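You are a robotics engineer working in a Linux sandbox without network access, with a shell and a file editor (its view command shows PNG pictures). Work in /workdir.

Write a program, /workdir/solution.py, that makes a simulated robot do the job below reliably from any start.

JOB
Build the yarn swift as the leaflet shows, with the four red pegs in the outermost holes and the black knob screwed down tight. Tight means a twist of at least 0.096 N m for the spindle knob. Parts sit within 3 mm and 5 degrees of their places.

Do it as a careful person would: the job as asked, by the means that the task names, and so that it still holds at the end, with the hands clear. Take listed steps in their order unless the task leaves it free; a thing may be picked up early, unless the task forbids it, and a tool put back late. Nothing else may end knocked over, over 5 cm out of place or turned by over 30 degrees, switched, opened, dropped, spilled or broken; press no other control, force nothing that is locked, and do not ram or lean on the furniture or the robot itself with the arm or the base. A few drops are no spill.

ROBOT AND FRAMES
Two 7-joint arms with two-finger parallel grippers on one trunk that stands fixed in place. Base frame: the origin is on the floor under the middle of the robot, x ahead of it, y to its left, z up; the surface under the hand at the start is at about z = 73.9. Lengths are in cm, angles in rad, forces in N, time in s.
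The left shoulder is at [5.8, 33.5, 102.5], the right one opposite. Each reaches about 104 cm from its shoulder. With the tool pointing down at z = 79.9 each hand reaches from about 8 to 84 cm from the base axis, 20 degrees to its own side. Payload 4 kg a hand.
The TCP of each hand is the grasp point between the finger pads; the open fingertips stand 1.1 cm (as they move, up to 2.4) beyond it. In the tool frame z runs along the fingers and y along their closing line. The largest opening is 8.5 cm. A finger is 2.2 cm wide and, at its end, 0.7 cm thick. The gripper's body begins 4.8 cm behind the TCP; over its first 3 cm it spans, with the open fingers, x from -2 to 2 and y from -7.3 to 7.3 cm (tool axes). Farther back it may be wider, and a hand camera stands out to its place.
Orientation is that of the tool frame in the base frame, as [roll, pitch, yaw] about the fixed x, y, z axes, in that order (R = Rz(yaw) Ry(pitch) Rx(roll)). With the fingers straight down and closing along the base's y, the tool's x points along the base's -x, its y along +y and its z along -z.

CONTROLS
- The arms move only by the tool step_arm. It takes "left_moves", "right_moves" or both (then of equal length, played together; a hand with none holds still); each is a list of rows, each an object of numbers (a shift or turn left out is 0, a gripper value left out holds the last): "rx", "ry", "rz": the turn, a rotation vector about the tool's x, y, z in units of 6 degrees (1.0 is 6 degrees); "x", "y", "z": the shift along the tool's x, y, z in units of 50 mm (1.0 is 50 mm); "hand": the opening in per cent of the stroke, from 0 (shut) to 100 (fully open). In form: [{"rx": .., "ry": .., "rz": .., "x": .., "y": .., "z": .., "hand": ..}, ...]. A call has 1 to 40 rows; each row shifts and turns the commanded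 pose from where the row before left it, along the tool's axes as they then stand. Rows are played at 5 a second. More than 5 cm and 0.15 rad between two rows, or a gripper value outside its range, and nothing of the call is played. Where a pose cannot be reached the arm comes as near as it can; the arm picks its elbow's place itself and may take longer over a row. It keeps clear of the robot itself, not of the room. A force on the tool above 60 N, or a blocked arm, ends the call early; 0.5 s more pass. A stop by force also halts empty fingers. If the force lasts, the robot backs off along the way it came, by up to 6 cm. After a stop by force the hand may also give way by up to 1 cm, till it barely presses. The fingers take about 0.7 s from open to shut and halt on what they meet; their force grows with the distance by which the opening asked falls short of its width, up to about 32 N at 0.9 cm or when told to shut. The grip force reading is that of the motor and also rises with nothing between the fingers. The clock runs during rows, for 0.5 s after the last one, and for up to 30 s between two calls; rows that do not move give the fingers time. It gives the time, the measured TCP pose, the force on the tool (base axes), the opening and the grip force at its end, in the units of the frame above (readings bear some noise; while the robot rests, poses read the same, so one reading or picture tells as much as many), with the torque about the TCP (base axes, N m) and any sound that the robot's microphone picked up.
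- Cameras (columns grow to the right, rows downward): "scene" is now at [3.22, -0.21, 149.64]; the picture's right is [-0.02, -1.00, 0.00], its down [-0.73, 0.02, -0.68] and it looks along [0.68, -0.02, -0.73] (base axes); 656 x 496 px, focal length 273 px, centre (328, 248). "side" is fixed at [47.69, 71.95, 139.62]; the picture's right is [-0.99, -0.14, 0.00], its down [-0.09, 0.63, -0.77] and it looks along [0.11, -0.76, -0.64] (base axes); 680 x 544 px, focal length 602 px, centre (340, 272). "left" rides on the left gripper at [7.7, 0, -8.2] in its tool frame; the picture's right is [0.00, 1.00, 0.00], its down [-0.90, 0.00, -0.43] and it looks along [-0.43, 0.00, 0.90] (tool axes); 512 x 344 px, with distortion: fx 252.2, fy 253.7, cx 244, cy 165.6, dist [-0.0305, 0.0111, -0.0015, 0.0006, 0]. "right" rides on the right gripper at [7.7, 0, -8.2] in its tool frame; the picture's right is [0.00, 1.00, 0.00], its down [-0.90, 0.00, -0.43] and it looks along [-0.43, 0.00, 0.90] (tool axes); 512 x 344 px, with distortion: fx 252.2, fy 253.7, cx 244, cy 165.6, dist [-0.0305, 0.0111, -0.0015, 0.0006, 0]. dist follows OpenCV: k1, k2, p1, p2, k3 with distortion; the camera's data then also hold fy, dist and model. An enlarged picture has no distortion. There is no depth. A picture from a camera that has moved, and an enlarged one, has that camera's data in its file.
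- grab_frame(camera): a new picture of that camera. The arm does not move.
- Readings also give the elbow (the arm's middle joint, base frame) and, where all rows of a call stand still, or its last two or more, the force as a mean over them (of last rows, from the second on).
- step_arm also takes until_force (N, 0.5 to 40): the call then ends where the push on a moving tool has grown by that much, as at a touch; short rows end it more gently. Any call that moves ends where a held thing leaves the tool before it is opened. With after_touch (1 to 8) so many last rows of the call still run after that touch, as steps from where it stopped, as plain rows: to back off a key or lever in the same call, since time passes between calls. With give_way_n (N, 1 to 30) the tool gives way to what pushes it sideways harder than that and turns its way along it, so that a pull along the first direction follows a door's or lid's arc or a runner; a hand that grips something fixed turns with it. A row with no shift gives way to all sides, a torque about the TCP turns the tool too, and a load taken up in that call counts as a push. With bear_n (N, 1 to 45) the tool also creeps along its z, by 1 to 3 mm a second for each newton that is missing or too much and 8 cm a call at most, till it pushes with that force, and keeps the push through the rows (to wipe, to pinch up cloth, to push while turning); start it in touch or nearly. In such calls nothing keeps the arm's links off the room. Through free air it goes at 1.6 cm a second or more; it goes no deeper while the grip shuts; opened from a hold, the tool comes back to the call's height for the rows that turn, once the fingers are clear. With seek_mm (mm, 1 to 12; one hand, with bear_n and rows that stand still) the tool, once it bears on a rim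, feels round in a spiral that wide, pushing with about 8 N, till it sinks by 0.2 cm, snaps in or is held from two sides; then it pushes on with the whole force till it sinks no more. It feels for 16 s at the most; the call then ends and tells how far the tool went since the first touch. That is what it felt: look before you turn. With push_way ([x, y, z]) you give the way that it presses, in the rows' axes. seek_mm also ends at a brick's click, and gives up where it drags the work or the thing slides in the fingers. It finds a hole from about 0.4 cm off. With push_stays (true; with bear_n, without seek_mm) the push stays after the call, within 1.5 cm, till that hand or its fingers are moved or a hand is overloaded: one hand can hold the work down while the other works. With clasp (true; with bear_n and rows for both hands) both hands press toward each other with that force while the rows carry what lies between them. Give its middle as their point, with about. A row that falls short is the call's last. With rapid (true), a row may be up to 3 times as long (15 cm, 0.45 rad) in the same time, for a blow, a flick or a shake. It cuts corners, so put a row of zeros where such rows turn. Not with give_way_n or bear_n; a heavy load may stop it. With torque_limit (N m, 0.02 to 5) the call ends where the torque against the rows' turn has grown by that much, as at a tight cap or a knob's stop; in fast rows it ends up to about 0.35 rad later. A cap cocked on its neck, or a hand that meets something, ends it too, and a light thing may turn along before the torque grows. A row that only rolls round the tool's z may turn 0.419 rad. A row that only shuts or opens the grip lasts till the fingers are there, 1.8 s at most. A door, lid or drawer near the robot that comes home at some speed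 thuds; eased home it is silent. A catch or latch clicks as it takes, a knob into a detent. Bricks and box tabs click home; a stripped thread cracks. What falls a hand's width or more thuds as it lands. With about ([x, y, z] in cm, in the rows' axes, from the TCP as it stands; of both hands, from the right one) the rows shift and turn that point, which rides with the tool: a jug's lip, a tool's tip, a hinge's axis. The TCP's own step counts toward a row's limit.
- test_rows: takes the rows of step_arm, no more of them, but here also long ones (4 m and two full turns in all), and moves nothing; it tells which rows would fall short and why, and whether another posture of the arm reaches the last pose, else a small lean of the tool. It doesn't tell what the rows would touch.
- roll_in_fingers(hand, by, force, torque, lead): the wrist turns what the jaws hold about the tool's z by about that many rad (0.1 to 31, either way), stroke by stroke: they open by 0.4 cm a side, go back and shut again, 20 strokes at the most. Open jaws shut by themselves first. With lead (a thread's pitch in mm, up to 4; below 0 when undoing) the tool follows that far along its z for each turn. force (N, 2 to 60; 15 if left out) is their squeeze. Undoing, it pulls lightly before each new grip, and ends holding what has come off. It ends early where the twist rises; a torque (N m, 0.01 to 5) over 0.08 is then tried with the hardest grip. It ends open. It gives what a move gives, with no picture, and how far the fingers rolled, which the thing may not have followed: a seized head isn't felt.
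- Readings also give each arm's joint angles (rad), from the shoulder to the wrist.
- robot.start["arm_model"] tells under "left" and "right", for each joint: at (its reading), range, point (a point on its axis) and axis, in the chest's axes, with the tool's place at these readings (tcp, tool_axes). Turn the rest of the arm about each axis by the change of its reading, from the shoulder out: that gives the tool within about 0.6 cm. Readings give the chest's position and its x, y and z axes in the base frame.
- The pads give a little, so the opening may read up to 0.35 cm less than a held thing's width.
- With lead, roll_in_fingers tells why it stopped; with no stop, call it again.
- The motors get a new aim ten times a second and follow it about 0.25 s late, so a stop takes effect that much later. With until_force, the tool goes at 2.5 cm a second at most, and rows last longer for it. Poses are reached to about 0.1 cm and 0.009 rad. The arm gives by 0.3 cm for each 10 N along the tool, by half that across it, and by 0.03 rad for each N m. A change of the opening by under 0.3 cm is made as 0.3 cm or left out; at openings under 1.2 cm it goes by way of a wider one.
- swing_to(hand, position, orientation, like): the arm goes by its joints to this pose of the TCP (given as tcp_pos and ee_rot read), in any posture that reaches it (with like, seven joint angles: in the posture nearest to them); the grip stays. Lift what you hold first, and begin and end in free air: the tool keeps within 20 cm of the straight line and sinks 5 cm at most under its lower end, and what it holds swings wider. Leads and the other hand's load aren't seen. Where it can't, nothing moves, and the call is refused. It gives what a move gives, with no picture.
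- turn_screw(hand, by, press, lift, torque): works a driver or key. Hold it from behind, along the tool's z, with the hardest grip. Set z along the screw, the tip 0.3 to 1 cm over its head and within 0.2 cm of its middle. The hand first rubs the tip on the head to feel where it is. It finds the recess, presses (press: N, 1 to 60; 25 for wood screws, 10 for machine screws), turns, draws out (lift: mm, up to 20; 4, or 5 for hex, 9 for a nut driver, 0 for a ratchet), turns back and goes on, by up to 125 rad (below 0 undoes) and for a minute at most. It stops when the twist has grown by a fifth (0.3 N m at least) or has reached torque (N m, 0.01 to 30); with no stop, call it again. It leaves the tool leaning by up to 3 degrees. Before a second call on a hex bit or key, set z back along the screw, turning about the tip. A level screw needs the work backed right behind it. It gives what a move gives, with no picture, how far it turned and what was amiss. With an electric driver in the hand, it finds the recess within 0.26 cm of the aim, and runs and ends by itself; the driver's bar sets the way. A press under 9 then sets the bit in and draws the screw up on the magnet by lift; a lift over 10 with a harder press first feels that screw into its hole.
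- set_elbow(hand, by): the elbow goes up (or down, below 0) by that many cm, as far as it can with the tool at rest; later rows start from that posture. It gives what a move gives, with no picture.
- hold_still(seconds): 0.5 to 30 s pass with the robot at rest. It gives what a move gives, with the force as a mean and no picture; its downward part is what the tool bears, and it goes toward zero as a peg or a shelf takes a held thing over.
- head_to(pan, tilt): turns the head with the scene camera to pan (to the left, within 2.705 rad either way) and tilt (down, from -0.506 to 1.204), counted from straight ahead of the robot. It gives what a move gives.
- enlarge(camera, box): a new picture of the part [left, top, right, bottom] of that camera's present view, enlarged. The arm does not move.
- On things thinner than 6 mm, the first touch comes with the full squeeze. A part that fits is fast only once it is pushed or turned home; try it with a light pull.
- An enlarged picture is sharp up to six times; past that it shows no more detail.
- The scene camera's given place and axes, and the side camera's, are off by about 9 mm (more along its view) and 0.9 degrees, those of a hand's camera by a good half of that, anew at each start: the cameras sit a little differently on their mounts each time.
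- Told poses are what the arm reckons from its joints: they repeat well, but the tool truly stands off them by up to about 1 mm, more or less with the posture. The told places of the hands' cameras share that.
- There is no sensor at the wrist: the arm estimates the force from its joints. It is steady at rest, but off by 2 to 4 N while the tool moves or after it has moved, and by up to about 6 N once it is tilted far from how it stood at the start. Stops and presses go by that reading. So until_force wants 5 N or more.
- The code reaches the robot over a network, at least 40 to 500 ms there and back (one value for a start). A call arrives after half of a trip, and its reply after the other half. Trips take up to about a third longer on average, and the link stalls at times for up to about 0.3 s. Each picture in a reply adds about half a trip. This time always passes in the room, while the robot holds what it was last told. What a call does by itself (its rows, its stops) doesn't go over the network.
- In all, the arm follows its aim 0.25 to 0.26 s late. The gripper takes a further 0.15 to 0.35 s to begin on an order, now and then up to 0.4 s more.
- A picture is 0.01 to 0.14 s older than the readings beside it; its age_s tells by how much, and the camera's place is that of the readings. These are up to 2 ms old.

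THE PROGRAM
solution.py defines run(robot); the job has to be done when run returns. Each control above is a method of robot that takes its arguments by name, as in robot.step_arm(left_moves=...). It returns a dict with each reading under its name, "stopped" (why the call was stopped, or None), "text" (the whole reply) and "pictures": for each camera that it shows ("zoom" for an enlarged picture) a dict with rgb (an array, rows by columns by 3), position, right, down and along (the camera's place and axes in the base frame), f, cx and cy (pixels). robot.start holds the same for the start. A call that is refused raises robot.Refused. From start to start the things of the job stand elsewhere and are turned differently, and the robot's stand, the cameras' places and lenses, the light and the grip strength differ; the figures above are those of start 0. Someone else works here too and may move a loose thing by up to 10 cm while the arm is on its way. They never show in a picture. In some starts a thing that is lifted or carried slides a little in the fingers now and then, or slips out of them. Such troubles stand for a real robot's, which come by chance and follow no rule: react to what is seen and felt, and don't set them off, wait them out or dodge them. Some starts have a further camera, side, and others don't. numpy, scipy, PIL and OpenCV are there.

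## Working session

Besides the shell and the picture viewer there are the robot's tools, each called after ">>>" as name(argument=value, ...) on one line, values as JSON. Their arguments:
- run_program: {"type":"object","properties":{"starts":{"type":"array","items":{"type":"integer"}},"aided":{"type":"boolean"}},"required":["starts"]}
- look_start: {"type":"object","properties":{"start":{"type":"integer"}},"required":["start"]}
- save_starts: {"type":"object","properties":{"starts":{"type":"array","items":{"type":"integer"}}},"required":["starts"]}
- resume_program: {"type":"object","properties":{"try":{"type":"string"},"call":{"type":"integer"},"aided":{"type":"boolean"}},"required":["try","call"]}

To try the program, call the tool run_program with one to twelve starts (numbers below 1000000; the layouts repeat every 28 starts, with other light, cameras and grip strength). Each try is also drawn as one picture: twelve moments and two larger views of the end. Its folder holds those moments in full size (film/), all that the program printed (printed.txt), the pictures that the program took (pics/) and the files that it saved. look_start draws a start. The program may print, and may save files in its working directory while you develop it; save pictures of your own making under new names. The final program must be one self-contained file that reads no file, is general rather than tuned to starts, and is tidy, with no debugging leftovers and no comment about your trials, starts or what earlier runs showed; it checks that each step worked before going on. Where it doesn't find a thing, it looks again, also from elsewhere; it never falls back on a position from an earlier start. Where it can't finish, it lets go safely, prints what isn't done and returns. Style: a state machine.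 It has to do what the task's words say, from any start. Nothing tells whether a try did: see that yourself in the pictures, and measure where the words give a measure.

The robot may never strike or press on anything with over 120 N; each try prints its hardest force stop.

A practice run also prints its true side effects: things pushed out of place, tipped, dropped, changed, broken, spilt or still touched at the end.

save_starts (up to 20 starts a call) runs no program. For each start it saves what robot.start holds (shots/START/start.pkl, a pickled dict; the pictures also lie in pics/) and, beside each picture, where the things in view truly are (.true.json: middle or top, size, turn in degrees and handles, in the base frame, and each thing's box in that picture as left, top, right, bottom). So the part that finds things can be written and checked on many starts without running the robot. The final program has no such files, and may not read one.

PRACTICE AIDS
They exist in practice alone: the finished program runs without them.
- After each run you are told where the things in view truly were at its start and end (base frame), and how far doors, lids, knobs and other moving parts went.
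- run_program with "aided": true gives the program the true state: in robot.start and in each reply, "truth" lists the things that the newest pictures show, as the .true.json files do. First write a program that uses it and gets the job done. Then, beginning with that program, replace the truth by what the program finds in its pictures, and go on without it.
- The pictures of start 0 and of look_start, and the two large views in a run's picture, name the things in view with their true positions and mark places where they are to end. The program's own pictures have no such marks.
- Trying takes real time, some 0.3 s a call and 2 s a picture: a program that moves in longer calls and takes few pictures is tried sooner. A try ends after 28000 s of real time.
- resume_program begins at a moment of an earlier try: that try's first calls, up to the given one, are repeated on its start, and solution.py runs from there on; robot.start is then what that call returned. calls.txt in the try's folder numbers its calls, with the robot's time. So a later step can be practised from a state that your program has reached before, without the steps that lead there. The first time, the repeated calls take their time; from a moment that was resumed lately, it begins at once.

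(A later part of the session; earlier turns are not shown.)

```bash
cd /workdir && sed -n 321,620p src/k_job.py
```

```text
    # ------------------------------------------------------------ choosing

    def goal(self):
        """The part at work, posed where it is to go."""
        return self.spot or self.scene.goal(self.name)

    def free_arm(self):
        return self.arms[self.arm is self.arms[0]]

    def nearest_arm(self, point):
        return min(self.arms, key=lambda arm: arm.span(point))

    def planner(self, part):
        return Planner(self.scene.obstacles(self.name), part)

    def route(self):
        return Route(self.arms, self.scene, self.name, self.spot)

    def placings(self, goal):
        return self.planner(goal).placings(self.arm, self.arm.load, goal, self.arm.stance.heading)

    def best_grasp(self):
        """The best way to take the part; another one each time once that has failed twice."""
        way = self.route().way(skip=3 * max(0, self.fetches - 2) % 10)
        if not way:
            raise Setback(f"no hand can take the {self.name} where it is to go")
        self.rest(but=way[0])
        return way

    def best_placing(self):
        for _, stance in self.placings(self.goal())[:8]:
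            if self.arm.can_pass(stance.shifted(UP * 6), stance):
                return stance
        raise Setback(f"the hand cannot set the {self.name} down")

    def clear_of_hole(self, over):
        """A stance beyond the hole, in which the peg does not hide it from the hand's camera."""
        arm, rim = self.arm, self.goal().world(ring(1.1, TENON, 12))
        for ahead in np.arange(1.5 + 6 * abs(over.lean), 14):
            stance = over.shifted(1.3 * UP + ahead * level(over.heading))
            if not arm.load.hides(arm.mount[:3, 3], carried(np.linalg.inv(stance.tool), rim)).any():
                break
        return stance

    def pair_peg_and_hole(self):
        """Takes the farther hole of an arm first, so that no peg is reached over, and the easiest peg for it."""
        scene, loose, waiting = self.scene, self.scene.loose, self.scene.waiting()
        arm = self.nearest_arm(loose[self.name].place)
        holes = [name for name in waiting if SEATS[name].base == SEATS[self.name].base]
        self.name = max(holes, key=lambda name: arm.span(scene.on_seat(name).place))
        peg = min(waiting, key=lambda name: Route(self.arms, scene, name, self.goal()).cost())
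        loose[self.name], loose[peg] = loose[peg], loose[self.name]

    # ------------------------------------------------------------ moving

    def travel(self, arm, goal):
        """Goes up, across and down, no higher than things on the way require; stays clear above the goal."""
        hand = np.vstack([gripper_skin(arm.opening)] + ([arm.load.shape] if arm.load else []))
        margin, obstacles = 1.2 if isinstance(arm.load, Turned) else 2.2, self.scene.obstacles()

        def clear_height(stance):
            rise = obstacles.rise(carried(stance.tool, hand), margin)
            return stance.place[2] + rise if rise else 0

        height = max(map(clear_height, [arm.stance, *arm.stance.way_to(goal, 1.5, 0.07)]))
        if arm.load and height > arm.stance.place[2]:
            arm.move(arm.stance.at_least(min(height, arm.stance.place[2] + 2)), step=0.15)
        legs = arm.raised(arm.stance, height), arm.raised(goal, height), goal.at_least(clear_height(goal))
        for stance, touch in zip(legs, (None, None, 12 if arm.load else None)):
            if length(np.subtract(stance.tool, arm.tool)).max() > 0.1:
                arm.move(stance, step=2.5 if arm.load else 4.0, touch=touch)

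    def reach_for(self, grasp):
        arm = self.arm
        arm.move(grasp.at_least(arm.stance.place[2] - 1), grasp, step=0.5, touch=12)
        if length(arm.stance.place - grasp.place) > 0.5:
            raise Setback(f"the hand met something above the {self.name}")

    def slide_down_spindle(self, depth):
        """Goes down, and a little to each side where the load catches on the end of the thread."""
        arm = self.arm
        home = arm.stance.shifted(UP * (self.watcher.entered - depth))
        for attempt in range(12):
            there = home.shifted(0.1 * level(attempt * 135 * DEG) * (attempt > 0))
            arm.move(there.at_least(arm.stance.place[2] - 0.1), there, step=0.5, touch=8 + attempt)
            if arm.stance.place[2] - home.place[2] < (0.12 if attempt < 3 else 0.3):
                return
        raise Setback(f"the {self.name} sticks on the spindle")

    def sink_peg(self, depth):
        """Lowers a peg in line with its hole till it just bears on the level arm; False if it does not get there."""
        watcher = self.watcher
        for attempt in range(35):
            gap, pressed = depth - watcher.entered, watcher.pressed
            if pressed > -0.1 and gap < (0.1 + 0.008 * attempt if pressed > 0.04 else -0.1):
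                self.arm.nudge(UP * 0.1 * (pressed > 0.06))
                return True
            if watcher.entered < 0.1:
                break
            step = -0.1 if pressed > 0.15 else 0.2 if gap - pressed > 0.25 else 0.1
            aside = watcher.aside * (pressed > 0.04 or length(watcher.aside) > 0.06) / 2
            self.arm.align(watcher.axis, aside - UP * step)
            watcher.follow()
        return False

    def put_down(self):
        """Lowers the load, if it is still there, onto whatever is under it, and lets go."""
        arm = self.arm
        if arm.holds():
            drop = (arm.held.shape[:, 2] - self.scene.obstacles().ground(arm.held.shape)).min()
            arm.play(arm.rows([arm.stance.shifted(-UP * max(drop, 0))], 0.5, 0.13), touch=8)
        self.let_go()

    def let_go(self):
        """Opens the fingers and rises off the part."""
        self.scene.loose[self.name] = self.arm.held
        self.arm.release()
        self.travel(self.arm, self.arm.stance.shifted(UP * 8))

    def rest(self, but=None):
        mat = self.scene.tray.centre[2] if self.scene.tray else MAT_HEIGHT
        for arm in self.arms:
            if arm is not but and length(arm.stance.place - arm.rest.place) > 3:
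                arm.retire(mat + HEADROOM)

    def aim(self, arm, point, swing, lean, distance):
        """Points the hand's camera at a point from well above all parts; False if the arm cannot."""
        heading, height = arm.inward(point) + swing, self.scene.tray.centre[2] + (HEADROOM if self.calibrated else 13)
        stances = (arm.standing(point - tool_axes(heading, lean) @ carried(arm.mount, UP * distance), heading, lean)
                   .at_least(height) for lean in np.arange(lean, 1, 2 * DEG))
        stance = next((stance for stance in stances if arm.bend(stance) > arm.LEAST_BEND), None)
        self.rest(but=arm)
        if not (stance and arm.reaches(stance, 0) and arm.can_pass(stance)):
            return False
        arm.move(stance, step=4.0)
        return True

    def post_watcher(self):
        """Sends the free hand to where it sees the seat from the side, across the line of the other's sight."""
        arm, seat, scene = self.arm, SEATS[self.name], self.scene
        free, mouth = self.free_arm(), seat.mouth(scene.part(seat.base))
        stances = lookouts(free, mouth, arm.stance.heading, scene.tray, scene.things(self.name))
        stance = next(filter(free.can_pass, stances[:12]), None)
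        if not stance:
            raise Setback(f"the {free.side} hand finds no place to watch from")
        free.grip(WIDE_OPEN)
        self.travel(free, stance)
        return Watcher(free.camera, arm, scene, self.name)

    # ------------------------------------------------------------ looking

    def bars_from_afar(self, whole):
        """The two bars as they fit the uncalibrated head's pictures, from left to right."""
        bars = []
        for kind in ("pale", "dark"):
            for middle, heading in patches(kind, whole, self.scene.tray, [], 3):
                bar = Bar(kind, pose(middle - UP * PATCHES[kind][2], turn(UP * heading)), self.scene.scale)
                view = self.head.look(bar.shape)
                bar = fit_whole_bar(bar, view, (0.7, 0.7, 2.5), view.frame[:3, :3])
                if bar.quality > SURE:
                    bars.append(bar)
                    break
            else:
                raise Setback(f"the {kind} arm is not in sight")
        return sorted(bars, key=lambda bar: -bar.place[1])

    def calibrate_arm(self, arm, rough):
        """Looks at a bar from several sides, which gives the camera's error and the bar's place and scale."""
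        arm.camera.error = np.eye(4)
        self.aim(arm, rough.middle, nearest(rough.heading + np.pi / 2 - arm.inward(rough.middle), 0, np.pi),
                 -20 * DEG, 38)
        view = arm.camera.look()
        first = sure(fit_whole_bar(rough, view, (0.8, 1.5, 1.3), rough.pose[:3, :3]))
        seen = [Edges(first, view, ()).match(0.06)]
        bar = first = first.at(pose(first.place, turn(UP * first.heading)))
        end = min(Bar.holes[[1, 4]], key=lambda hole: abs(arm.span(bar.world(hole)) - 45))
        for point, swing, lean in ((end, 0, -35), (end, -100, 0), (end, 0, 12), (end, 100, 0), (end * 0, 0, -15)):
            if self.aim(arm, bar.world(point), swing * DEG, lean * DEG, 23):
                view = arm.camera.look(around(bar.world(point), 5))
                sighting = fit(bar, [view], (0.8, 0.8, 1), np.array([0.7, 0.7, 1.5]) * DEG, about=bar.world(point))
                if sighting.quality > SURE:
                    seen.append(Edges(sighting, view, ()).match(0.06))
                    bar = calibrate_hand(arm.camera, seen, first)
        if len(seen) < 5 or bar.quality < 0.7:
            raise Setback(f"the {arm.side} camera's views of the {bar.kind} arm do not agree")
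        return bar

    def confirm(self, name):
        """Looks with the head whether a loose part is still there, or whether a peg stands in its hole."""
        scene = self.scene
        if name in scene.loose or kind_of(name) == "peg" and scene.tight:
            part, others = scene.loose.get(name) or scene.on_seat(name), scene.things(name)
            view = self.head.look(part.shape)
            seen = settle(part, [view], 0.5, others, 0.2 if name in scene.loose else 0.5)
            if seen.quality < SURE:
                if name in scene.seated:
                    self.unchecked.add(name)
                elif view.shows(part.shape, others).mean() > 0.4:
                    scene.forget(name)
            elif name not in scene.loose:
                scene.note_seated(name)
            elif length(seen.middle - part.middle) > 0.6:
                scene.loose[name] = scene.tray.surfaced(seen, view.eye)

    def find_cross(self, whole):
        """Looks with the head where the swift stands, how its arms have turned, and whether the dark one is tipped."""
        hub = self.scene.part("pale").place

        def sighting(scene, name, shift, tilt):
            bar, view = scene.part(name), self.head.look(scene.part("pale").world(ring(BAR_LENGTH / 2, BAR_HEIGHT)))
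            return fit(bar, [view], (shift, shift / 2, 0.25), np.array(tilt) * DEG, bar.pose[:3, :3],
                       hidden_by=scene.things(name))

        def guesses():
            yield hub, self.scene.cross_heading, 0.5
            for spot, heading in patches("pale", whole, self.scene.tray, [], 3):
                yield hub, heading, 0.5
                yield whole.on_plane(whole.project(spot), hub[2] + BAR_HEIGHT), heading, 2.0

        pale = sure(likeliest(sighting(self.scene.with_cross(place, heading), "pale", shift, (0.5, 1, 3))
                              for place, heading, shift in guesses()))
        self.scene = self.scene.with_cross(pale.place, pale.heading)
        if self.scene.tight:
            dark = sighting(self.scene, "dark", 0.4, (0.3, 2.5, 1))
            self.scene.dark_tip = -np.arcsin(dark.pose[2, 0]) if dark.quality > SURE else self.scene.dark_tip

    def look_for(self, names, camera, whole):
        scene = self.scene
        for name in names:
            if name in scene.missing():
                part = search(camera, whole, kind_of(name), scene)
                scene.loose.update({name: part} if part else {})

    def sight(self):
        """Measures the part at work from where the hand stands, and follows it if it was moved."""
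        scene, camera = self.scene, self.arm.camera
        part = scene.loose.pop(self.name)
        views = [camera.look(), camera.look(part.close_up)]
        seen = settle(part, views, 0.6, scene.things(), 0.5)
        if seen.quality < SURE:
            hidden = views[0].shows(part.world(part.focus), scene.things()).mean() < 0.4
            seen = part if hidden else search(camera, views[0], part.kind, scene)
        if not seen:
            scene.doubted.append(part.middle)
            raise Setback(f"the {self.name} is not where it was")
        scene.loose[self.name] = scene.tray.surfaced(seen, views[0].eye)
        return scene.loose[self.name]

    def sight_load(self):
        """The load as the hand's own camera sees it, and the views."""
        arm, held = self.arm, self.arm.held
        views = [arm.camera.look(), arm.camera.look(held.world(held.focus))]
        tipped = 1 if held.kind in ("collar", "knob") else 4
        return sure(likeliest(fit(held, views, (0.25 * play, 0.1, 0.3 * play),
                                  np.array([0.5, tipped * play, 0.7]) * DEG, arm.tool[:3, :3],
                                  arm.stance.place, self.scene.things()) for play in (1, 3))), views

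    def gauge_tilt(self):
        """Just lifts a peg that stood plumb, and learns from it by how much the camera misjudges its tilt."""
        arm = self.arm
        arm.move(arm.stance.shifted(UP * 1.5), step=0.15)
        spin = np.cross(self.sight_load()[0].axis, arm.held.axis)
        arm.tilt_error = spin @ arm.tool[:3, :3] if length(spin) < CLEAR_TILT else None

    def measure_load(self):
        """Measures how the load sits in the fingers; returns the views."""
        arm, (seen, views) = self.arm, self.sight_load()
        if arm.tilt_error is not None:
            seen = seen.moved(spin=turn(arm.tool[:3, :3] @ arm.tilt_error), about=seen.world(UP * TENON))
        arm.note_load(seen, arm.FINEST_TILT)
        return views

    def measure(self, base):
        """Measures the load and, in the same pictures, the base that it is to go on; returns the base."""
        seat = SEATS[self.name]
        views = [*self.measure_load(), self.arm.camera.look(around(seat.mouth(base), 2))]
        tilt = np.array([0.3, 0.3, 1]) * DEG * isinstance(base, Bar)
        return sure(fit(base, views, (0.4, 0.4, 0.15), tilt, about=seat.mouth(base),
                        hidden_by=[self.arm.held, *self.scene.things(seat.base)]))


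def run(robot):
    Builder(robot).run()
```

```bash
cd /workdir && cat src/i_route.py src/j_watch.py
```

```text
# ---------------------------------------------------------------- getting a part to its seat

class Push(NamedTuple):
    """A stroke of the shut fingertips against a part, with the scene as it is at each point of their path."""
    name: str
    path: list
    scenes: list

    def stroke(self, arms):
        """The best arm and stances for it, or None."""
        hand, found = gripper_skin(0), []
        obstacles = [self.scenes[0].obstacles()] + [scene.obstacles(self.name) for scene in self.scenes[1:]]
        for arm, quarter, lean in itertools.product(arms, range(4), WIDE_LEANS[::3]):
            inward = arm.inward(self.path[0])
            heading = nearest(bearing(self.path[-1] - self.path[0]) + quarter * np.pi / 2, inward)
            to_tcp = UP * PAD * abs(np.sin(lean)) - tool_axes(heading, lean)[:, 2] * fingertip(0)
            stances = [Stance(point + to_tcp, heading, lean) for point in self.path]
            if all(map(arm.reaches, stances)):
                room = min(things.room(carried(stance.tool, hand)) for things, stance in zip(obstacles, stances))
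                found += [(2 * lean ** 2 + 0.1 * abs(heading - inward) - min(room, 1), arm, stances)] * bool(room > 0)
        return next(((arm, stances) for _, arm, stances in cheapest(found)[:3]
                     if arm.can_pass(stances[0], stances[-1])), None)


def cross_turns(scene):
    """Pushes against the pale arm that turn the cross without its meeting anything."""
    hub = scene.part("pale").place
    in_the_way = Obstacles(scene.tray, [part for part in scene.things("foot", *scene.seated)
                                        if part.shape[:, 2].max() > hub[2] - 0.3])
    cross = np.vstack([scene.part(name).shape for name in ("pale", "dark") if name in scene.seated]) - hub
    for sense, side, size in itertools.product((-1, 1), (0, np.pi), range(15, 121, 15)):
        angles = sense * np.arange(-10, size + 1, 5) * DEG
        if all(in_the_way.room(hub + cross @ turn(-UP * angle)) > 0.7 for angle in angles[3:]):
            beside_arm = scene.cross_heading + side + angles - sense * 17 * DEG
            yield Push("pale", [hub + 0.4 * UP + 10 * level(heading) for heading in beside_arm],
                       [scene.after(angle * (angle * sense > 0)) for angle in angles])


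def shoves(scene, name):
    """Pushes that slide a small part away from whatever it lies against."""
    part, others = scene.loose[name], scene.obstacles(name, *scene.seated)
    for heading, aside in itertools.product(bearing(part.axis) + np.arange(12) * 30 * DEG, (0, -0.9, 0.9)):
        way, stretches = level(heading), np.arange(-1.0, 6)
        behind = part.middle + way * (((part.shape - part.middle) @ way).min() - 1.2) + np.cross(UP, way) * aside
        path = behind + np.outer(stretches, way)
        path[:, 2] = max(part.shape[:, 2].min(), scene.tray.floor(path[:, None] + ring(1.5, 0, 8)).max()) + 0.25
        parts = [part.moved(way * max(stretch, 0)) for stretch in stretches]
        gaps = [(moved.shape[:, 2] - others.ground(moved.shape)).min() for moved in parts]
        if min(gaps) > min(gaps[0], 0) - 0.1 and gaps[-1] > -0.2:
            yield Push(name, list(path), [scene.after(**{name: moved}) for moved in parts])


class Route:
    """The ways in which a loose part can get to a goal: at once, by a stopover on the mat, or after a push."""

    def __init__(self, arms, scene, name, goal=None):
        self.arms, self.scene, self.name = arms, scene, name
        self.part, self.goal, self.obstacles = scene.loose[name], goal or scene.goal(name), scene.obstacles(name)
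        self.cross = Obstacles(scene.tray, [scene.part(name) for name in ("pale", "dark") if name in scene.seated])

    def transfers(self, part, goal):
        if (self.cross.ground(part.shape, 0.8) > part.shape[:, 2].max() + 0.5).any():
            return []
        found = (Planner(self.obstacles, part, slide).transfers(self.arms, goal)
                 for slide in (0, *SLIDES.get(part.kind, ()) * (part is self.part)))
        return next(filter(None, found), [])

    def cost(self):
        return min((way[0] for way in self.transfers(self.part, self.goal)), default=100 + self.crowding())

    def crowding(self):
        return np.sum(np.maximum(0, 8 - self.obstacles.beside(self.part.middle[None])) ** 2)

    def way(self, part=None, goal=None, skip=0):
        """The best arm and grasp for one carry, leaving `skip` of them till last, or None."""
        transfers = self.transfers(part or self.part, goal or self.goal)
        for _, arm, grasp, placing in (transfers[skip:] + transfers[:skip])[:8]:
            if arm.can_pass(grasp.shifted(UP * 7), grasp, placing.shifted(UP * 6), placing):
                return arm, grasp
        return None

    def stopover(self, tries=400):
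        """A place and attitude on the mat by way of which two carries do it, or None."""
        spots = (spot for spot in self.scene.spots(self.name, (self.part.place + self.goal.place) / 2)
                 if -0.3 < spot.axis[2] < self.part.axis[2] + 1.3)
        return next((spot for spot in itertools.islice(spots, tries if self.way(goal=self.part) else 0)
                     if self.transfers(spot, self.goal) and self.way(goal=spot) and self.way(part=spot)), None)

    def push(self, attempt):
        """A push that opens a way, or failing that a different one each attempt, with its arm and stances."""
        lying_peg = self.part.kind == "peg" and self.part.axis[2] < 0.9
        pushes = [*(cross_turns(self.scene) if "pale" in self.scene.seated else ()),
                  *(shoves(self.scene, self.name) if self.part.kind in ("collar", "knob") or lying_peg else ())]
        routes = [Route(self.arms, push.scenes[-1], self.name) for push in pushes]
        ranked = cheapest((route.crowding() + 0.3 * len(push.path) + 30 * (push.name == self.name), push, route)
                          for push, route in zip(pushes, routes))
        possible = []
        for _, push, route in ranked:
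            stroke = push.stroke(self.arms)
            if stroke and (route.way() or len(possible) < 8 and route.stopover(40)):
                return push, *stroke
            possible += [(push, *stroke)] if stroke else []
        if not possible:
            raise Setback(f"there is no way to bring the {self.name} to its seat")
        possible = [entry for entry in possible if entry[0].name == self.name] or possible
        return possible[attempt % len(possible)]


# ---------------------------------------------------------------- watching a part go in

CLEAR_TILT = 2 * DEG  # no camera misjudges a peg's tilt by this much


class Watcher:
    """The free hand's camera, standing to one side, where it sees how high the arm's load is over its seat."""

    def __init__(self, camera, arm, scene, name):
        self.camera, self.arm, self.seat, self.bias = camera, arm, SEATS[name], np.zeros(3)
        self.base, self.others = scene.part(self.seat.base), scene.things(name, self.seat.base)
        self.on_base = seen_from(self.base.pose, scene.on_seat(name).pose)
        views = [self.look(self.base.shape), self.look(around(self.mouth, 4))]
        tilt = np.array([1, 2, 1.5] if isinstance(self.base, Bar) else [0.3, 0.3, 0]) * DEG
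        self.base = sure(fit(self.base, views, [0.4] * 3, tilt, self.base.pose[:3, :3],
                             hidden_by=[arm.held if arm.load else scene.on_seat(name)]))
        self.outward = self.base.pose[:3, 0] * self.seat.place[0] * self.base.scale
        self.level = self.mouth[2] - self.outward[2] * (self.outward[2] > 0.12)  # a peg may tip the other end up

    @property
    def mouth(self):
        return self.seat.mouth(self.base)

    @property
    def axis(self):
        """The way that the seat points: up, or a little inward on the raised end of a bar."""
        return UP + self.outward * min(self.pressed + 0.1, 0) / HOLE_PLACES[-1] ** 2

    @property
    def aside(self):
        """The level way from the load's lower end to the seat's axis."""
        return (self.mouth - self.axis * max(self.entered, 0) - self.arm.held.place) * (1, 1, 0)

    @property
    def entered(self):
        return self.mouth[2] - self.arm.held.place[2]

    @property
    def pressed(self):
        """How far the mouth lies under its height on a level base."""
        return self.level + self.bias[2] - self.mouth[2]

    def look(self, points):
        view = self.camera.look(points - self.bias)
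        view.told = pose(self.bias) @ view.told
        view.hidden_by = view.hidden_by + self.arm.camera.hidden_by + self.others
        return view

    def agree_on(self, base):
        """From now on sees the seat just where another camera has measured it."""
        shift = self.seat.mouth(base) - self.mouth
        self.base, self.bias = self.base.moved(shift), self.bias + shift

    def follow(self):
        """Measures a base that may tip anew, and the load as far as it is in sight."""
        arm, base = self.arm, self.base
        own_eye, view, held = arm.camera.look().eye, self.look(around(self.mouth + 2 * UP, 3.5)), arm.held
        if isinstance(base, Bar):
            self.base = sure(likeliest(fit(base, [view], [0.03] * 3, np.array([0.3, 0.7, 0.2]) * play * DEG,
                                           base.pose[:3, :3], hidden_by=[held], tries=play) for play in (1, 3)))
        own_sight = tool_axes(arm.stance.heading, -tipping(own_eye - held.middle, arm.stance.heading))
        free = self.entered < 0.5
        tilt = np.array([0.3, 3, 0.3]) * DEG * (held.kind != "peg" or self.entered < -0.2)
        seen = fit(held, [view], (0.12, 0.02, 0.3 if free else 0.01), tilt, own_sight, hidden_by=[self.base],
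                   tries=int(free))
        if seen.quality > SURE:
            arm.note_load(seen, arm.FINEST_TILT if arm.tilt_error is None else CLEAR_TILT)

    def height_of(self, part):
        """How far over its seat a part that was let go is seen to stand; infinite if it is not there."""
        goal = part.at(self.base.pose @ self.on_base)
        tilt = np.array([1, 1, 1.5]) * DEG * isinstance(part, Bar) + np.array([1, 1, 0]) * DEG * (part.kind == "peg")
        seen = fit(goal, [self.look(goal.close_up)], (0.08, 0.08, 0.5), tilt, about=goal.place,
                   hidden_by=[self.base.moved(-0.35 * UP)])
        miss = seen.place - goal.place
        return miss[2] if seen.quality > seen.likely and length(miss[:2]) < 0.4 else np.inf
```

```bash
cd /workdir && cat src/e_find.py
```

```text
# ---------------------------------------------------------------- the work place

CELL = 0.25  # cm a pixel in views from above
TRAY_HALF, RIM_HEIGHT, RIM_WIDTH, TRAY_FLOOR = (15.0, 40.5), 0.45, 0.9, 0.6
BEHIND_TRAY = 15  # the hands keep within this of the tray's far side, clear of the leaflet

# Red, green and blue against the mat's; the spread in the logs of red over green, blue over green and brightness.
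COLOURS = {
    "mat": ((0.92, 0.92, 0.92), (0.08, 0.09, 0.45)),
    "foot": ((2.33, 1.56, 1.33), (0.17, 0.2, 0.3)),
    "pale": ((2.33, 1.56, 1.33), (0.17, 0.2, 0.3)),
    "dark": ((1.2, 0.77, 0.8), (0.2, 0.2, 0.3)),
    "collar": ((2.4, 2.05, 2.55), (0.14, 0.2, 0.35)),
    "knob": ((0.72, 0.6, 0.77), (0.14, 0.15, 0.65)),
    "peg": ((1.5, 0.38, 0.38), (0.42, 9, 0.85)),
}


def tones(rgb):
    logs = np.log(rgb + 6)
    return np.stack([logs[..., 0] - logs[..., 1], logs[..., 2] - logs[..., 1], np.log(rgb.mean(-1) + 6)], -1)


def likeness(rgb, mat, kind):
    """How well colours suit a kind of thing, which may be overexposed, in a light that gives the mat this colour."""
    ratios, spread = COLOURS[kind]
    gaps = [length((tones(rgb) - tones(np.minimum(mat * ratios * light, 255))) / spread) for light in (1, 1.2)]
    return np.exp(-0.5 * np.min(gaps, axis=0) ** 2).astype(np.float32)


def plan_grid(centre, heading, half, cell=CELL):
    """Places on a level rectangle, as a picture whose columns run along `heading`."""
    along, across = np.meshgrid(*[cell * np.arange(-int(size / cell), int(size / cell) + 1) for size in half],
                                indexing="ij")
    return centre + along[..., None] * level(heading) + across[..., None] * level(heading + np.pi / 2)


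class Tray:
    """The green mat: its middle, the heading of its short side and its half sizes."""

    def __init__(self, view, height):
        grid, offsets = plan_grid((65, 0, height), 0, (40, 85)), plan_grid(np.zeros(3), 0, (50, 50))
        seen = view.sample(view.project(grid))
        self.half, best = np.array(TRAY_HALF), -np.inf
        for heading in np.arange(-40, 41, 2) * DEG:  # the mat is less red than the table round it
            margin = (self.half - abs(offsets @ turn(UP * heading))[..., :2]).min(-1)
            inner, outer = margin > 0, (margin < 0) & (margin > -5)
            contrast = cv2.filter2D(tones(seen)[..., 0], -1, outer / outer.sum() - inner / inner.sum())
            if contrast.max() > best:
                best, self.centre, self.heading = contrast.max(), grid.reshape(-1, 3)[contrast.argmax()], heading
        mat = self.margin(grid) > 0
        for _ in range(3):
            green = likeness(seen, np.median(seen[mat], axis=0), "mat") * (self.margin(grid) > -3)
            mat = cv2.morphologyEx(green, cv2.MORPH_OPEN, np.ones((3, 3))) > 0.2
            if not mat.any():
                raise Setback("the tray is not in sight")
            corners = cv2.boxPoints(cv2.minAreaRect(grid[mat][:, :2].astype(np.float32)))
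            short, long = sorted(np.diff(corners[:3], axis=0), key=length)
            self.centre, self.heading = np.r_[corners.mean(0), height], nearest(bearing(short), 0, np.pi)
            self.half = np.array([length(short), length(long)]) / 2
        if max(abs(self.half / TRAY_HALF - 1)) > 0.15:
            raise Setback("the tray is not seen whole")

    @property
    def pose(self):
        return pose(self.centre, turn(UP * self.heading))

    def grid(self, beyond, cell=CELL):
        return plan_grid(self.centre, self.heading, self.half + beyond, cell)

    def margin(self, points):
        """How far inside the rim the points lie."""
        return (self.half - abs((points - self.centre) @ turn(UP * self.heading))[..., :2]).min(-1)

    def floor(self, points):
        """The height of the mat, the rim or the table under the points."""
        margin = self.margin(points)
        return self.centre[2] + np.where(margin > 0, 0, np.where(margin > -RIM_WIDTH, RIM_HEIGHT, -TRAY_FLOOR))

    def surfaced(self, part, eye):
        """A part that was fitted too deep, brought up onto the mat or the table along the line of sight."""
        sunk = self.centre[2] - TRAY_FLOOR * (self.margin(part.shape).min() < -RIM_WIDTH) - part.shape[:, 2].min()
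        return part.moved((eye - part.middle) * max(sunk, 0) / (eye - part.middle)[2])


class Obstacles:
    """The tray and things on it, as upright columns to keep clear of."""

    def __init__(self, tray, things):
        rows = np.array([column for thing in things for column in thing.columns()]).reshape(-1, 6)
        self.starts, ends = rows[:, :2] @ (1, 1j), rows[:, 2:4] @ (1, 1j)
        self.tray, self.runs, self.radii, self.tops = tray, ends - self.starts + 1e-6, rows[:, 4], rows[:, 5]

    def beside(self, points):
        """How far each point lies outside each column, seen from above."""
        offsets = points[:, None, :2] @ (1, 1j) - self.starts
        return abs(offsets - np.clip((offsets * self.runs ** -1).real, 0, 1) * self.runs) - self.radii

    def room(self, points):
        """The least gap between the points and the columns, with some allowance for sideways errors."""
        behind = self.tray.half[0] + BEHIND_TRAY - ((points - self.tray.centre) @ level(self.tray.heading)).max()
        low = points[points[:, 2] < self.tops.max(initial=0) + 4]
        return np.maximum(self.beside(low) - 0.25, low[:, 2:] - self.tops).min(initial=behind)

    def ground(self, points, margin=0.0):
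        """The height of the highest thing under each point, or within `margin` of it."""
        return np.maximum(self.tray.floor(points), ((self.beside(points) < margin) * self.tops).max(1, initial=0))

    def rise(self, points, margin):
        """How far the points have to go up to clear everything by `margin`."""
        return max(0.0, (self.ground(points, margin) + margin - points[:, 2]).max())


# ---------------------------------------------------------------- finding things

SURE = 0.6  # the share of its outline that has to show of a part in its expected place

# Length, width and height of the patch that each thing makes.
PATCHES = {"foot": (14, 14, 2), "pale": (42, 3.2, 1.5), "dark": (42, 3.2, 1.5),
           "collar": (3.2, 3.2, 1), "knob": (3.2, 3.2, 1.7), "peg": (7, 1.6, 0.9)}
LOOK_ALIKES = {"peg": "peg", "knob": "dark", "collar": "pale"}


def sure(part):
    if part.quality < SURE:
        raise Setback(f"the {part.kind} is not seen clearly")
    return part


def likeliest(fits):
    """Of fits that are made one by one, the first that is clearly right, or else the best, if there is any."""
    best = None
    for part in fits:
        best = part if best is None or part.quality > best.quality else best
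        if best.quality > best.clear:
            break
    return best


def patches(kind, view, tray, known, count):
    """Middles and headings of the likeliest patches of the kind's colour and size, apart from known things."""
    long, wide, height = PATCHES[kind]
    mat = tray.grid(-2, 2.0).reshape(-1, 3)
    mat = mat[view.shows(mat, known)]
    if len(mat) < 10:
        return []
    image = likeness(view.rgb, np.median(view.sample(view.project(mat)[None])[0], axis=0), kind)
    for part in known:
        for corners in (part.world(solid.corners) for solid in part.solids):
            if LOOK_ALIKES.get(kind) == part.kind and view.depth(corners).min() > 3:
                cv2.fillConvexPoly(image, cv2.convexHull(view.project(corners).round().astype(np.int32)), 0)
    grid = tray.grid(BEHIND_TRAY + 5) + UP * height
    above = view.sample(view.project(grid), np.pad(image[1:-1, 1:-1], 1))
    offsets = plan_grid(np.zeros(3), tray.heading, [long / 2 + 1.75] * 2)
    headings = np.arange(0, np.pi, wide / long / 2) if long > wide else np.zeros(1)
    scores = []
    for heading in headings:
        along, across = abs(offsets @ level(heading)), abs(offsets @ level(heading + np.pi / 2))
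        outside = np.hypot(np.maximum(along - (long - wide) / 2, 0), across) - wide / 2
        inner, outer = outside < -0.2, (outside > 0.4) & (outside < 1.5)
        scores.append(cv2.filter2D(above, -1, (inner / inner.sum() - outer / outer.sum()).astype(np.float32)))
    score, way = np.max(scores, axis=0) / (1 - np.minimum(tray.margin(grid), 0) / 30), np.argmax(scores, axis=0)
    found = []
    while len(found) < count and score.max() > 0.12:
        peak = np.unravel_index(score.argmax(), score.shape)
        found.append((grid[peak], headings[way[peak]]))
        along, across = (abs((grid - grid[peak]) @ level(found[-1][1] + quarter)) for quarter in (0, np.pi / 2))
        score[(along < 0.7 * long) & (across < wide)] = 0
    return found


def attitudes(kind, heading):
    """The ways in which a kind of thing may rest, the usual one first: its axes and the height of its middle."""
    def tipped(towards, angle=90):
        return turn(UP * towards) @ turn([0, angle * DEG, 0])

    if kind == "collar":
        return [(np.eye(3), COLLAR_HEIGHT / 2)] + [(tipped(step * 30 * DEG), 1.63) for step in range(6)]
    if kind == "knob":
        return ([(tipped(0, angle), KNOB_HEIGHT / 2) for angle in (0, 180)]
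                + [(tipped(step * 30 * DEG, 82), 1.5) for step in range(12)])
    if kind == "peg":
        return [(np.eye(3), PEG_HEIGHT / 2 + 0.1), (tipped(heading), 0.88), (tipped(heading + np.pi), 0.88)]
    if kind == "foot":
        return [(np.eye(3), SPINDLE_TOP / 2)] + [(tipped(step * 60 * DEG, 9), SPINDLE_TOP / 2 + 1) for step in range(6)]
    flat = turn(UP * heading)
    return [(flat, BAR_HEIGHT / 2)] + [(flat @ turn(AHEAD * roll * DEG), 1.5) for roll in (90, 25, -25, 65, -65)]


def marks(bar, view, hidden_by):
    """For each point on the bar's ends and holes, whether the view shows it."""
    edges = Edges(bar, view, hidden_by)
    on_marks = abs(edges.points[:, 1]) < BAR_WIDTH / 2 - 0.1
    return edges.match(0.06).found[on_marks] if on_marks.any() else np.zeros(0)


def settle_bar(bar, views, shift, hidden_by, height):
    """Fits a bar; since long edges prove little, its ends and holes decide how far along and which way up it lies."""
    axes, tilt = turn(UP * bar.heading), np.array([4 * height, 3 * height, 3 * shift]) * DEG
    best = bar = fit(bar, views, (shift, shift, height), tilt, axes, hidden_by=hidden_by)
    shown, eye = marks(bar, views[0], hidden_by), bar.local(views[0].eye)
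    rolls = (0, np.pi) if abs(eye[2] - BAR_HEIGHT / 2) > 0.45 * abs(eye[1]) else (0,)
    for roll in rolls if np.sum(shown - 0.7) < 12 else ():
        twin = bar.moved(spin=turn(roll * bar.pose[:3, 0]), about=bar.middle)
        twin = fit(twin, views, (2.5, shift / 2, height / 2), tilt / 4, axes, hidden_by=hidden_by)
        twin_shown = marks(twin, views[0], hidden_by)
        if np.sum(twin_shown - 0.6) > np.sum(shown - 0.6) + 3:
            best, shown = twin, twin_shown
    best.quality *= np.sqrt((shown.sum() + 3) / (len(shown) + 5))
    return best


def settle(part, views, shift, hidden_by, height=0.3):
    """Fits a part that rests somewhere near where it is thought to be."""
    if isinstance(part, Bar):
        return settle_bar(part, views, shift, hidden_by, height)
    spread = (shift, shift, height)
    if abs(part.axis[2]) > 0.998:
        plumb = part.moved(spin=turn(np.cross(part.axis, UP * part.axis[2])), about=part.middle)
        return fit(plumb, views, spread, hidden_by=hidden_by)
    return fit(part, views, spread, np.array([5, 5, 10]) * DEG, turn(UP * bearing(part.axis)), hidden_by=hidden_by)


def fit_whole_bar(bar, view, shift, axes):
    """Fits a bar that may be a hole or more out of place along its length."""
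    step = (HOLE_PLACES[1] - HOLE_PLACES[0]) * bar.pose[:3, 0]
    for sides in ([0], [-1, 0, 1], [0]):
        bar = max((fit(bar.moved(side * step), [view], shift, [1.2 * DEG] * 3, axes) for side in sides),
                  key=lambda part: part.quality)
    return bar


def candidates(kind, patch, view, scene):
    """Fits of the kind at a patch, in each attitude and on each surface along that line of sight."""
    (spot, heading), known, scale = patch, scene.things(), scene.scale
    ground = Obstacles(scene.tray, [thing for thing in known if thing.kind not in ("collar", "knob", "peg")]).ground
    surfaces = sorted({*ground(line(spot, view.on_plane(view.project(spot), spot[2] + 10), 1.0)).round(1)})
    for (axes, height), surface in itertools.product(attitudes(kind, heading), surfaces):
        part = new_part(kind, pose(axes=axes), scale)
        over_patch = (SPINDLE_TOP / 2 - PATCHES[kind][2]) * (kind == "foot")
        middle = view.on_plane(view.project(spot), surface + height * scale - over_patch)
        if abs(ground(middle[None], 0.5)[0] - surface) < 1.6:
            part = part.moved(middle + UP * over_patch - part.middle)
            part = settle(part, [view], 0.7, known, 1.2 if isinstance(part, Bar) else 0.4)
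            part.quality -= scene.doubt(part) + 0.4 * max(0, 0.75 - view.shows(part.shape, known).mean())
            yield scene.tray.surfaced(part, view.eye)


def search(camera, whole, kind, scene):
    """A thing of this kind that the camera sees apart from the known ones, or None."""
    long, wide, _ = PATCHES[kind]

    def fits():
        for patch in patches(kind, whole, scene.tray, scene.things(), 3):
            ends = patch[0] + np.outer((-1, 1), level(patch[1])) * (long - wide) / 2
            view = camera.look(np.vstack([around(end, wide / 2 + 1.5) for end in ends]))
            yield from candidates(kind, patch, view, scene)

    part = likeliest(fits())
    return part if part and part.quality > part.likely else None
```

```bash
cd /workdir && grep -n "BEHIND_TRAY" -r src; sed -n 150,270p src/b_parts.py; cat dev/debug.py; cat dev/ed.py
```

```text
src/e_find.py:7:BEHIND_TRAY = 15  # the hands keep within this of the tray's far side, clear of the leaflet
src/e_find.py:103:        behind = self.tray.half[0] + BEHIND_TRAY - ((points - self.tray.centre) @ level(self.tray.heading)).max()
src/e_find.py:154:    grid = tray.grid(BEHIND_TRAY + 5) + UP * height
    holes = np.array([(side * x, 0, BAR_HEIGHT) for side in (-1, 1) for x in HOLE_PLACES])
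    skin = np.vstack([line(corner, corner * (-1, 1, 1), 1.0) for corner in solids[0].corners[:4]])
    focus = solids[0].corners * (0.15, 1, 1)

    @property
    def heading(self):
        return bearing(self.pose[:3, 0])

    @property
    def overturned(self):
        return self.axis[2] < abs(self.pose[2, 1])

    def columns(self):
        stops = self.world(line(-AHEAD, AHEAD, 0.7) * (BAR_LENGTH / 2 - 0.5) + UP * BAR_HEIGHT / 2)
        half_high = abs(self.pose[2, 1:3]) @ (BAR_WIDTH, BAR_HEIGHT) * self.scale / 2
        return [[*start[:2], *end[:2], BAR_WIDTH / 2 * self.scale, max(start[2], end[2]) + half_high]
                for start, end in zip(stops, stops[1:])]

    def headings(self):
        return self.heading + np.array([0, np.pi])

    def flank(self, closing):
        return max((side * self.pose[:3, k] for side in (-1, 1) for k in (1, 2)), key=closing.dot)

    def tipped(self, heading):
        return nearest(tipping(self.pose[:3, 0], heading) - np.pi / 2, 0, np.pi)

    def outline(self, view):
        eye = self.local(view.eye)
        x, y = BAR_LENGTH / 2, BAR_WIDTH / 2
        sides = [((end * x, 0.2 - y), (end * x, y - 0.2), end * eye[0] - x) for end in (-1, 1)]
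        sides += [((end * (NOTCH + 0.3), side * y), (end * (x - 0.2), side * y), side * eye[1] - y)
                  for end in (-1, 1) for side in (-1, 1)]
        edges = [ring(HOLE_RADIUS, 0) + hole for hole in self.holes if eye[2] > BAR_HEIGHT + 0.15 * abs(eye[1])]
        in_notch = (self.kind == "pale") == (eye[2] > 0)
        if abs(eye[2] - BAR_HEIGHT / 2) > 1 + max(0.15 * abs(eye[1]), 0.7 * abs(eye[0]) * in_notch):
            edges.append(ring(BORE_RADIUS, BAR_HEIGHT * (0.5 if in_notch else eye[2] > 0)))
        on_rings = sum(map(len, edges))
        for (start, end, before), (height, above) in itertools.product(sides, ((0, -eye[2]),
                                                                               (BAR_HEIGHT, eye[2] - BAR_HEIGHT))):
            least, most = sorted((before, above))  # of a face seen at a grazing angle, either edge may show
            if most > 0.15 * abs(least) and not 0.025 * most < least < 0.15 * most:
                edges.append(line((*start, height), (*end, height), 0.2))
        if not edges:
            return np.zeros((2, 0, 3))
        points, tangents = np.vstack(edges), np.vstack([np.gradient(edge, axis=0) for edge in edges])
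        pixels_apart = np.where(np.arange(1, len(points)) < on_rings, 2.5, 10)
        run = np.cumsum(length(np.diff(view.project(self.world(points)), axis=0)) / pixels_apart)
        spaced = np.flatnonzero(np.diff(run // 1)) + 1
        return points[spaced], tangents[spaced]


class Block(Part):
    """The square block on the tray that the pegs come in."""
    height = BLOCK_HEIGHT
    skin = np.array(list(itertools.product((-BLOCK_HALF, BLOCK_HALF), (-BLOCK_HALF, BLOCK_HALF), (0, BLOCK_HEIGHT))))
    solids = [Solid(skin * (1, 1, 0.7))]  # a little low, so that it does not hide what lies on it

    def columns(self):
        rows = line((1 - BLOCK_HALF, 1 - BLOCK_HALF, BLOCK_HEIGHT), (1 - BLOCK_HALF, BLOCK_HALF - 1, BLOCK_HEIGHT), 2)
        return [[*start[:2], *end[:2], 1.15, end[2]]
                for start, end in zip(self.world(rows), self.world(rows * (-1, 1, 1)))]


def new_part(kind, placed, scale):
    return (Turned if kind in PROFILES else Bar)(kind, placed, scale)


# ---------------------------------------------------------------- the gripper

WIDE_OPEN = 8.5
PAD = 1.1  # half the width of a finger

# For each kind: the height at which it is held, its width there, and how far the fingertips go past that.
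GRIPS = {"foot": (5.0, 0.76, 2.0), "collar": (0.76, 3.26, 0.5), "knob": (2.07, 3.16, 0.7), "peg": (4.4, 1.6, 2.0),
         "pale": (0.86, BAR_WIDTH, 0.5), "dark": (0.86, BAR_WIDTH, 0.5)}
BAR_GRIP = 3.3  # an arm is held this far from its middle, so that the camera sees the spindle's hole
SLIDES = {"pale": (4.0,), "dark": (4.0,), "peg": (1.2, -1.0)}  # grips farther along, where the usual one has no room


def fingertip(opening):
    """How far the fingertips stand beyond the TCP."""
    return np.sqrt(5.715 ** 2 - ((opening - 1.25) / 2) ** 2) - 3.315


def gripper_pieces(opening):
    """Half of the hand as prisms along the tool's x: (x from, x to, outline in y and z)."""
    pad, tip = opening / 2, fingertip(opening)
    return [
        (-PAD, PAD, [(pad, tip - 3.75), (pad, tip), (pad + 0.75, tip), (pad + 0.75, tip - 3.75)]),
        (-0.8, 0.8, [(pad + 0.7, tip - 4), (pad + 0.7, tip - 0.6), (pad + 1.4, tip - 0.6),
                     (pad + 1.7, tip - 4)]),
        (-1.5, 1.5, [(pad + 0.3, tip - 5.6), (pad + 0.3, tip - 3.6), (pad + 1.8, tip - 3.6),
                     (pad + 3.1, tip - 4.3), (7.0, -6.6), (7.0, -8)]),
        (-2.0, 2.0, [(0, -8), (0, -4.8), (3.8, -4.8), (3.8, -8)]),
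        (-5.6, -3.0, [(0, -12.3), (0, -8.5), (1.5, -8.5), (1.5, -12.3)]),
        (6.5, 10.1, [(0, -11.7), (0, -8), (1.5, -8), (1.5, -11.7)]),
        (3.7, 8.1, [(0, -19), (0, -13.8), (5, -13.8), (5, -19)]),
    ]


def gripper_skin(opening):
    """Points all over the hand and its wrist, in the tool's frame."""
    hand = [(x, side * y, z) for back, front, outline in gripper_pieces(opening) for side in (-1, 1)
            for start, end in zip(outline, outline[1:] + outline[:1]) for y, z in line(start, end, 1.6)[1:]
            for x in np.linspace(back, front, int((front - back) / 1.6) + 2)]
    return np.vstack([hand, *(ring(np.interp(back, (13, 14, 28), (4, 4.8, 5.6)), -back, 18)
                              for back in range(8, 37, 2))])


class Fingers:
    """The fingers of a hand, as something that stands in a camera's way."""

    def __init__(self, tool, opening):
        self.to_tool = np.linalg.inv(tool)
        self.solids = [Solid([(x, side * y, z) for x in (back, front) for y, z in outline])
                       for back, front, outline in gripper_pieces(opening)[:3] for side in (-1, 1)]

    def hides(self, eye, points):
        eye, points = carried(self.to_tool, eye), carried(self.to_tool, points)
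        return np.any([solid.blocks(eye, points, 0.2) for solid in self.solids], axis=0)


# ================================================================ DEV ONLY
import pickle, time, sys
np.set_printoptions(precision=2, suppress=True, linewidth=200)
class Rec:
    def __init__(s, robot):
        s.r, s.start, s.Refused, s.log, s.truth, s.t = robot, robot.start, robot.Refused, [], robot.start.get('truth', []), 0
        s.keep('start', {}, robot.start)
    def keep(s, name, kw, reply):
        q = dict(reply)
        q['pictures'] = {} if KEEP or name not in ('start', 'enlarge') else {k: {**{a: b for a, b in p.items() if a != 'rgb'}, 'png': cv2.imencode('.png', p['rgb'])[1]} for k, p in reply.get('pictures', {}).items()}
        s.log.append((name, kw, q))
    def __getattr__(s, name):
        def call(**kw):
            try: reply = getattr(s.r, name)(**kw)
            except s.Refused as x:
                s.log.append((name, kw, {'refused': str(x), 'text': ''})); raise
            s.keep(name, kw, reply); s.t = reply.get('time_s', s.t)
            if reply.get('pictures'): s.truth = reply.get('truth', [])
            n = len(s.log) - 1
            if name == 'test_rows':
                if 'every row' not in reply['text']: print(f'   [{n}] test_rows:', reply['text'][:130].replace('\n', ' / '))
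            elif reply.get('stopped') or 'heard' in reply.get('text', '') or name in ('roll_in_fingers', 'swing_to'):
                side = 'left' if 'left_moves' in kw or kw.get('hand') == 'left' else 'right'
                print(f'   [{n}] {name} t={s.t}', (reply.get('stopped') or '')[:90], [l for l in reply['text'].split('\n') if l.startswith(('heard', 'fingers rolled'))], reply.get(side + '_tcp_pos'), reply.get(side + '_wrist_force'), reply.get(side + '_width'))
            return reply
        return call
REC = None
FITS = []
LASTQ = []
_fit = fit
_vi, _fi = View.__init__, Fingers.__init__
def _v(s, p, c): _vi(s, p, c); s.n = len(REC.log) - 1
def _f(s, t, o): _fi(s, t, o); s.args = (t, float(o))
View.__init__, Fingers.__init__ = _v, _f
def fit(part, views, shift, tilt=(0, 0, 0), axes=np.eye(3), about=None, hidden_by=(), tries=3):
    args = (shift, tilt, axes, about, hidden_by, tries)
    r = _fit(part, views, *args)
    who = sys._getframe(1).f_code.co_name
    k = 1
    while who in ('settle', '<genexpr>', 'likeliest', 'settle_bar'): k += 1; who = sys._getframe(k).f_code.co_name
    ts = [t for t in REC.truth if part.kind in t['name']]
    out, e = '', 0
    if ts:
        t = min(ts, key=lambda t: length(r.middle - t['centre'])); e = length(r.middle - t["centre"])
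        out = f'err {r.middle - t["centre"]} tilt {np.degrees(np.arccos(min(1, r.axis[2]))):.1f}/{t["tilt"]}'
        if isinstance(r, Bar): out += f' dyaw {np.degrees(nearest(r.heading - t["yaw"] * DEG, 0, np.pi)):.1f}'
    P = lambda p: (p.kind, p.pose.copy(), p.scale) if isinstance(p, Part) else ('fingers', *p.args)
    FITS.append(dict(n=len(REC.log) - 1, who=who, part=P(part), res=P(r), q=r.quality, shift=shift, tilt=tilt, axes=axes, about=about, hid=[P(h) for h in hidden_by], tries=tries, truth=REC.truth,
                     views=[(v.n, v.told.copy(), v.camera.name, v.camera.error.copy(), [P(h) for h in v.hidden_by]) for v in views]))
    LASTQ.append(r.quality)
    quiet = (who in ('candidates', 'fit_whole_bar') and r.quality < (0.85 if isinstance(r, Bar) and who == 'candidates' else 0.55)) or (who in ('confirm', 'follow', 'calibrate_arm', 'fit_whole_bar') and r.quality > 0.75 and (e < 0.6 or who != 'confirm'))
    if not quiet:
        print(f'   [{len(REC.log) - 1}] #{len(FITS) - 1} {who} {views[0].camera.name[0]} {part.kind} q{r.quality:.2f} moved {r.middle - part.middle} {out}')
    return r
KEEP = False
STATES = []
def traced(cls, name):
    f = getattr(cls, name)
    def g(self, *a):
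        if name.upper() in State.__members__:
            print(f'[{len(REC.log) - 1}] t={REC.t} {name.upper()} {self.name} {self.arm.side}' + (f' spot {self.spot.place} axis {self.spot.axis}' if self.spot else ''))
            if self.calibrated and name not in ('insert', 'seat') and not KEEP:
                STATES.append((len(REC.log) - 1, name, plain(dict(scene=self.scene, name=self.name, spot=self.spot, arm=self.arms.index(self.arm), head=self.head.error, arms=[(a.camera.error, a.load, a.mount) for a in self.arms]))))
        r = f(self, *a)
        if name == 'best_grasp': print(f'   grasp {r[0].side} {r[1].place} h{np.degrees(r[1].heading - r[0].inward(r[1].place)):.0f} l{np.degrees(r[1].lean):.0f}')
        if name == 'best_placing': print(f'   placing {r.place} h{np.degrees(r.heading - self.arm.inward(r.place)):.0f} l{np.degrees(r.lean):.0f}')
        if name == 'post_watcher': d = r.mouth - r.camera.told[:3, 3]; print(f'   watcher {length(d):.0f} cm, {np.degrees(nearest(bearing(d) - self.arm.stance.heading - np.pi / 2, 0, np.pi)):.0f} deg')
        if name == 'follow':
            h = self.arm.stance.heading
            print(f'   [{len(REC.log) - 1}] #{len(FITS) - 1} way {(self.aside + UP * self.entered) @ turn(UP * h)} tcpz {self.arm.tool[2, 3]:.2f} pressed {self.pressed:.2f} tip {np.degrees(self.arm.held.axis @ turn(UP * h))[:2].round(1)} q{np.array(LASTQ[-1 - isinstance(self.base, Bar):])}')
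        if name == 'calibrate_arm': print(f'   => q{r.quality:.2f} scale {r.scale:.3f} err {a[0].camera.error[:3, 3]} {np.degrees(turn_vector(a[0].camera.error[:3, :3]))}', [(round(t['size'][0] / 42, 3), r.middle - t['centre']) for t in REC.truth if r.kind in t['name']])
        if name == 'height_of': print(f'   => height over seat {r:.2f}')
        return r
    setattr(cls, name, g)
def plain(x):
    if isinstance(x, Part): return ('#part', x.kind, x.pose.tolist(), float(x.scale))
    if isinstance(x, (Scene, Tray)): return ('#obj', type(x).__name__, plain(x.__dict__))
    if isinstance(x, np.ndarray): return ('#arr', x.tolist())
    if isinstance(x, np.generic): return x.item()
    if isinstance(x, dict): return {k: plain(v) for k, v in x.items()}
    return [plain(v) for v in x] if isinstance(x, (list, tuple)) else x
def unplain(x):
    if isinstance(x, tuple):
        if x[0] == '#part': return (Block if x[1] == 'block' else new_part)(x[1], np.array(x[2]), x[3]) if x[1] != 'stand' else None
        if x[0] == '#arr': return np.array(x[1])
        o = object.__new__(globals()[x[1]])
        if x[1] == 'Scene': o.__init__(None)
        o.__dict__.update(unplain(x[2])); return o
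    if isinstance(x, dict): return {k: unplain(v) for k, v in x.items()}
    return [unplain(v) for v in x] if isinstance(x, list) else x
for _n in [s.name.lower() for s in State if s.name != 'END'] + ['best_grasp', 'best_placing', 'post_watcher', 'calibrate_arm']: traced(Builder, _n)
traced(Watcher, 'follow'); traced(Watcher, 'height_of')
RESUME = None
def run(robot):
    global REC, B
    if RESUME:
        robot.start.setdefault('pictures', {}).update({k: {**p, 'rgb': np.zeros(p['shape'], np.uint8)} for k, p in RESUME[2].items()})
    REC = Rec(robot)
    try:
        B = Builder(REC)
        if RESUME:
            d = unplain(RESUME[1]); B.scene, B.name, B.spot, B.arm, B.head.error, B.calibrated = d['scene'], d['name'], d['spot'], B.arms[d['arm']], d['head'], True
            for a, (a.camera.error, a.load, a.mount) in zip(B.arms, d['arms']): a.read(robot.start)
            B.head.look()
            B.calibrate = lambda: State[RESUME[0].upper()]
        if 'prelude' in globals(): prelude(B)
        B.run()
    except Exception:
        import traceback; print(traceback.format_exc())
    finally:
        if not KEEP:
            pickle.dump(STATES, open('states.pkl', 'wb')); pickle.dump(FITS, open('fits.pkl', 'wb'))
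            for i in range(0, len(REC.log), 150): pickle.dump(REC.log[i:i + 150], open(f'log{i // 150:02d}.pkl', 'wb'))
_print = print
def print(*a):
    text = ' '.join(str(x) for x in a)
    if KEEP or not text.startswith((' ', '[')): _print(text)
    if not KEEP: open('trace.txt', 'a').write(text + '\n')
def sub(p,a,b,n=1):
    p=p if '/' in p else __import__('glob').glob(f'/workdir/src/{p}_*.py')[0]
    s=open(p).read(); assert s.count(a)>=1 and (n==0 or s.count(a)==n),(p,s.count(a),a); open(p,'w').write(s.replace(a,b))
def cut(p,a,b,new=''):
    p=p if '/' in p else __import__('glob').glob(f'/workdir/src/{p}_*.py')[0]; s=open(p).read(); i=s.index(a); j=s.index(b,i); open(p,'w').write(s[:i]+new+s[j:])
```

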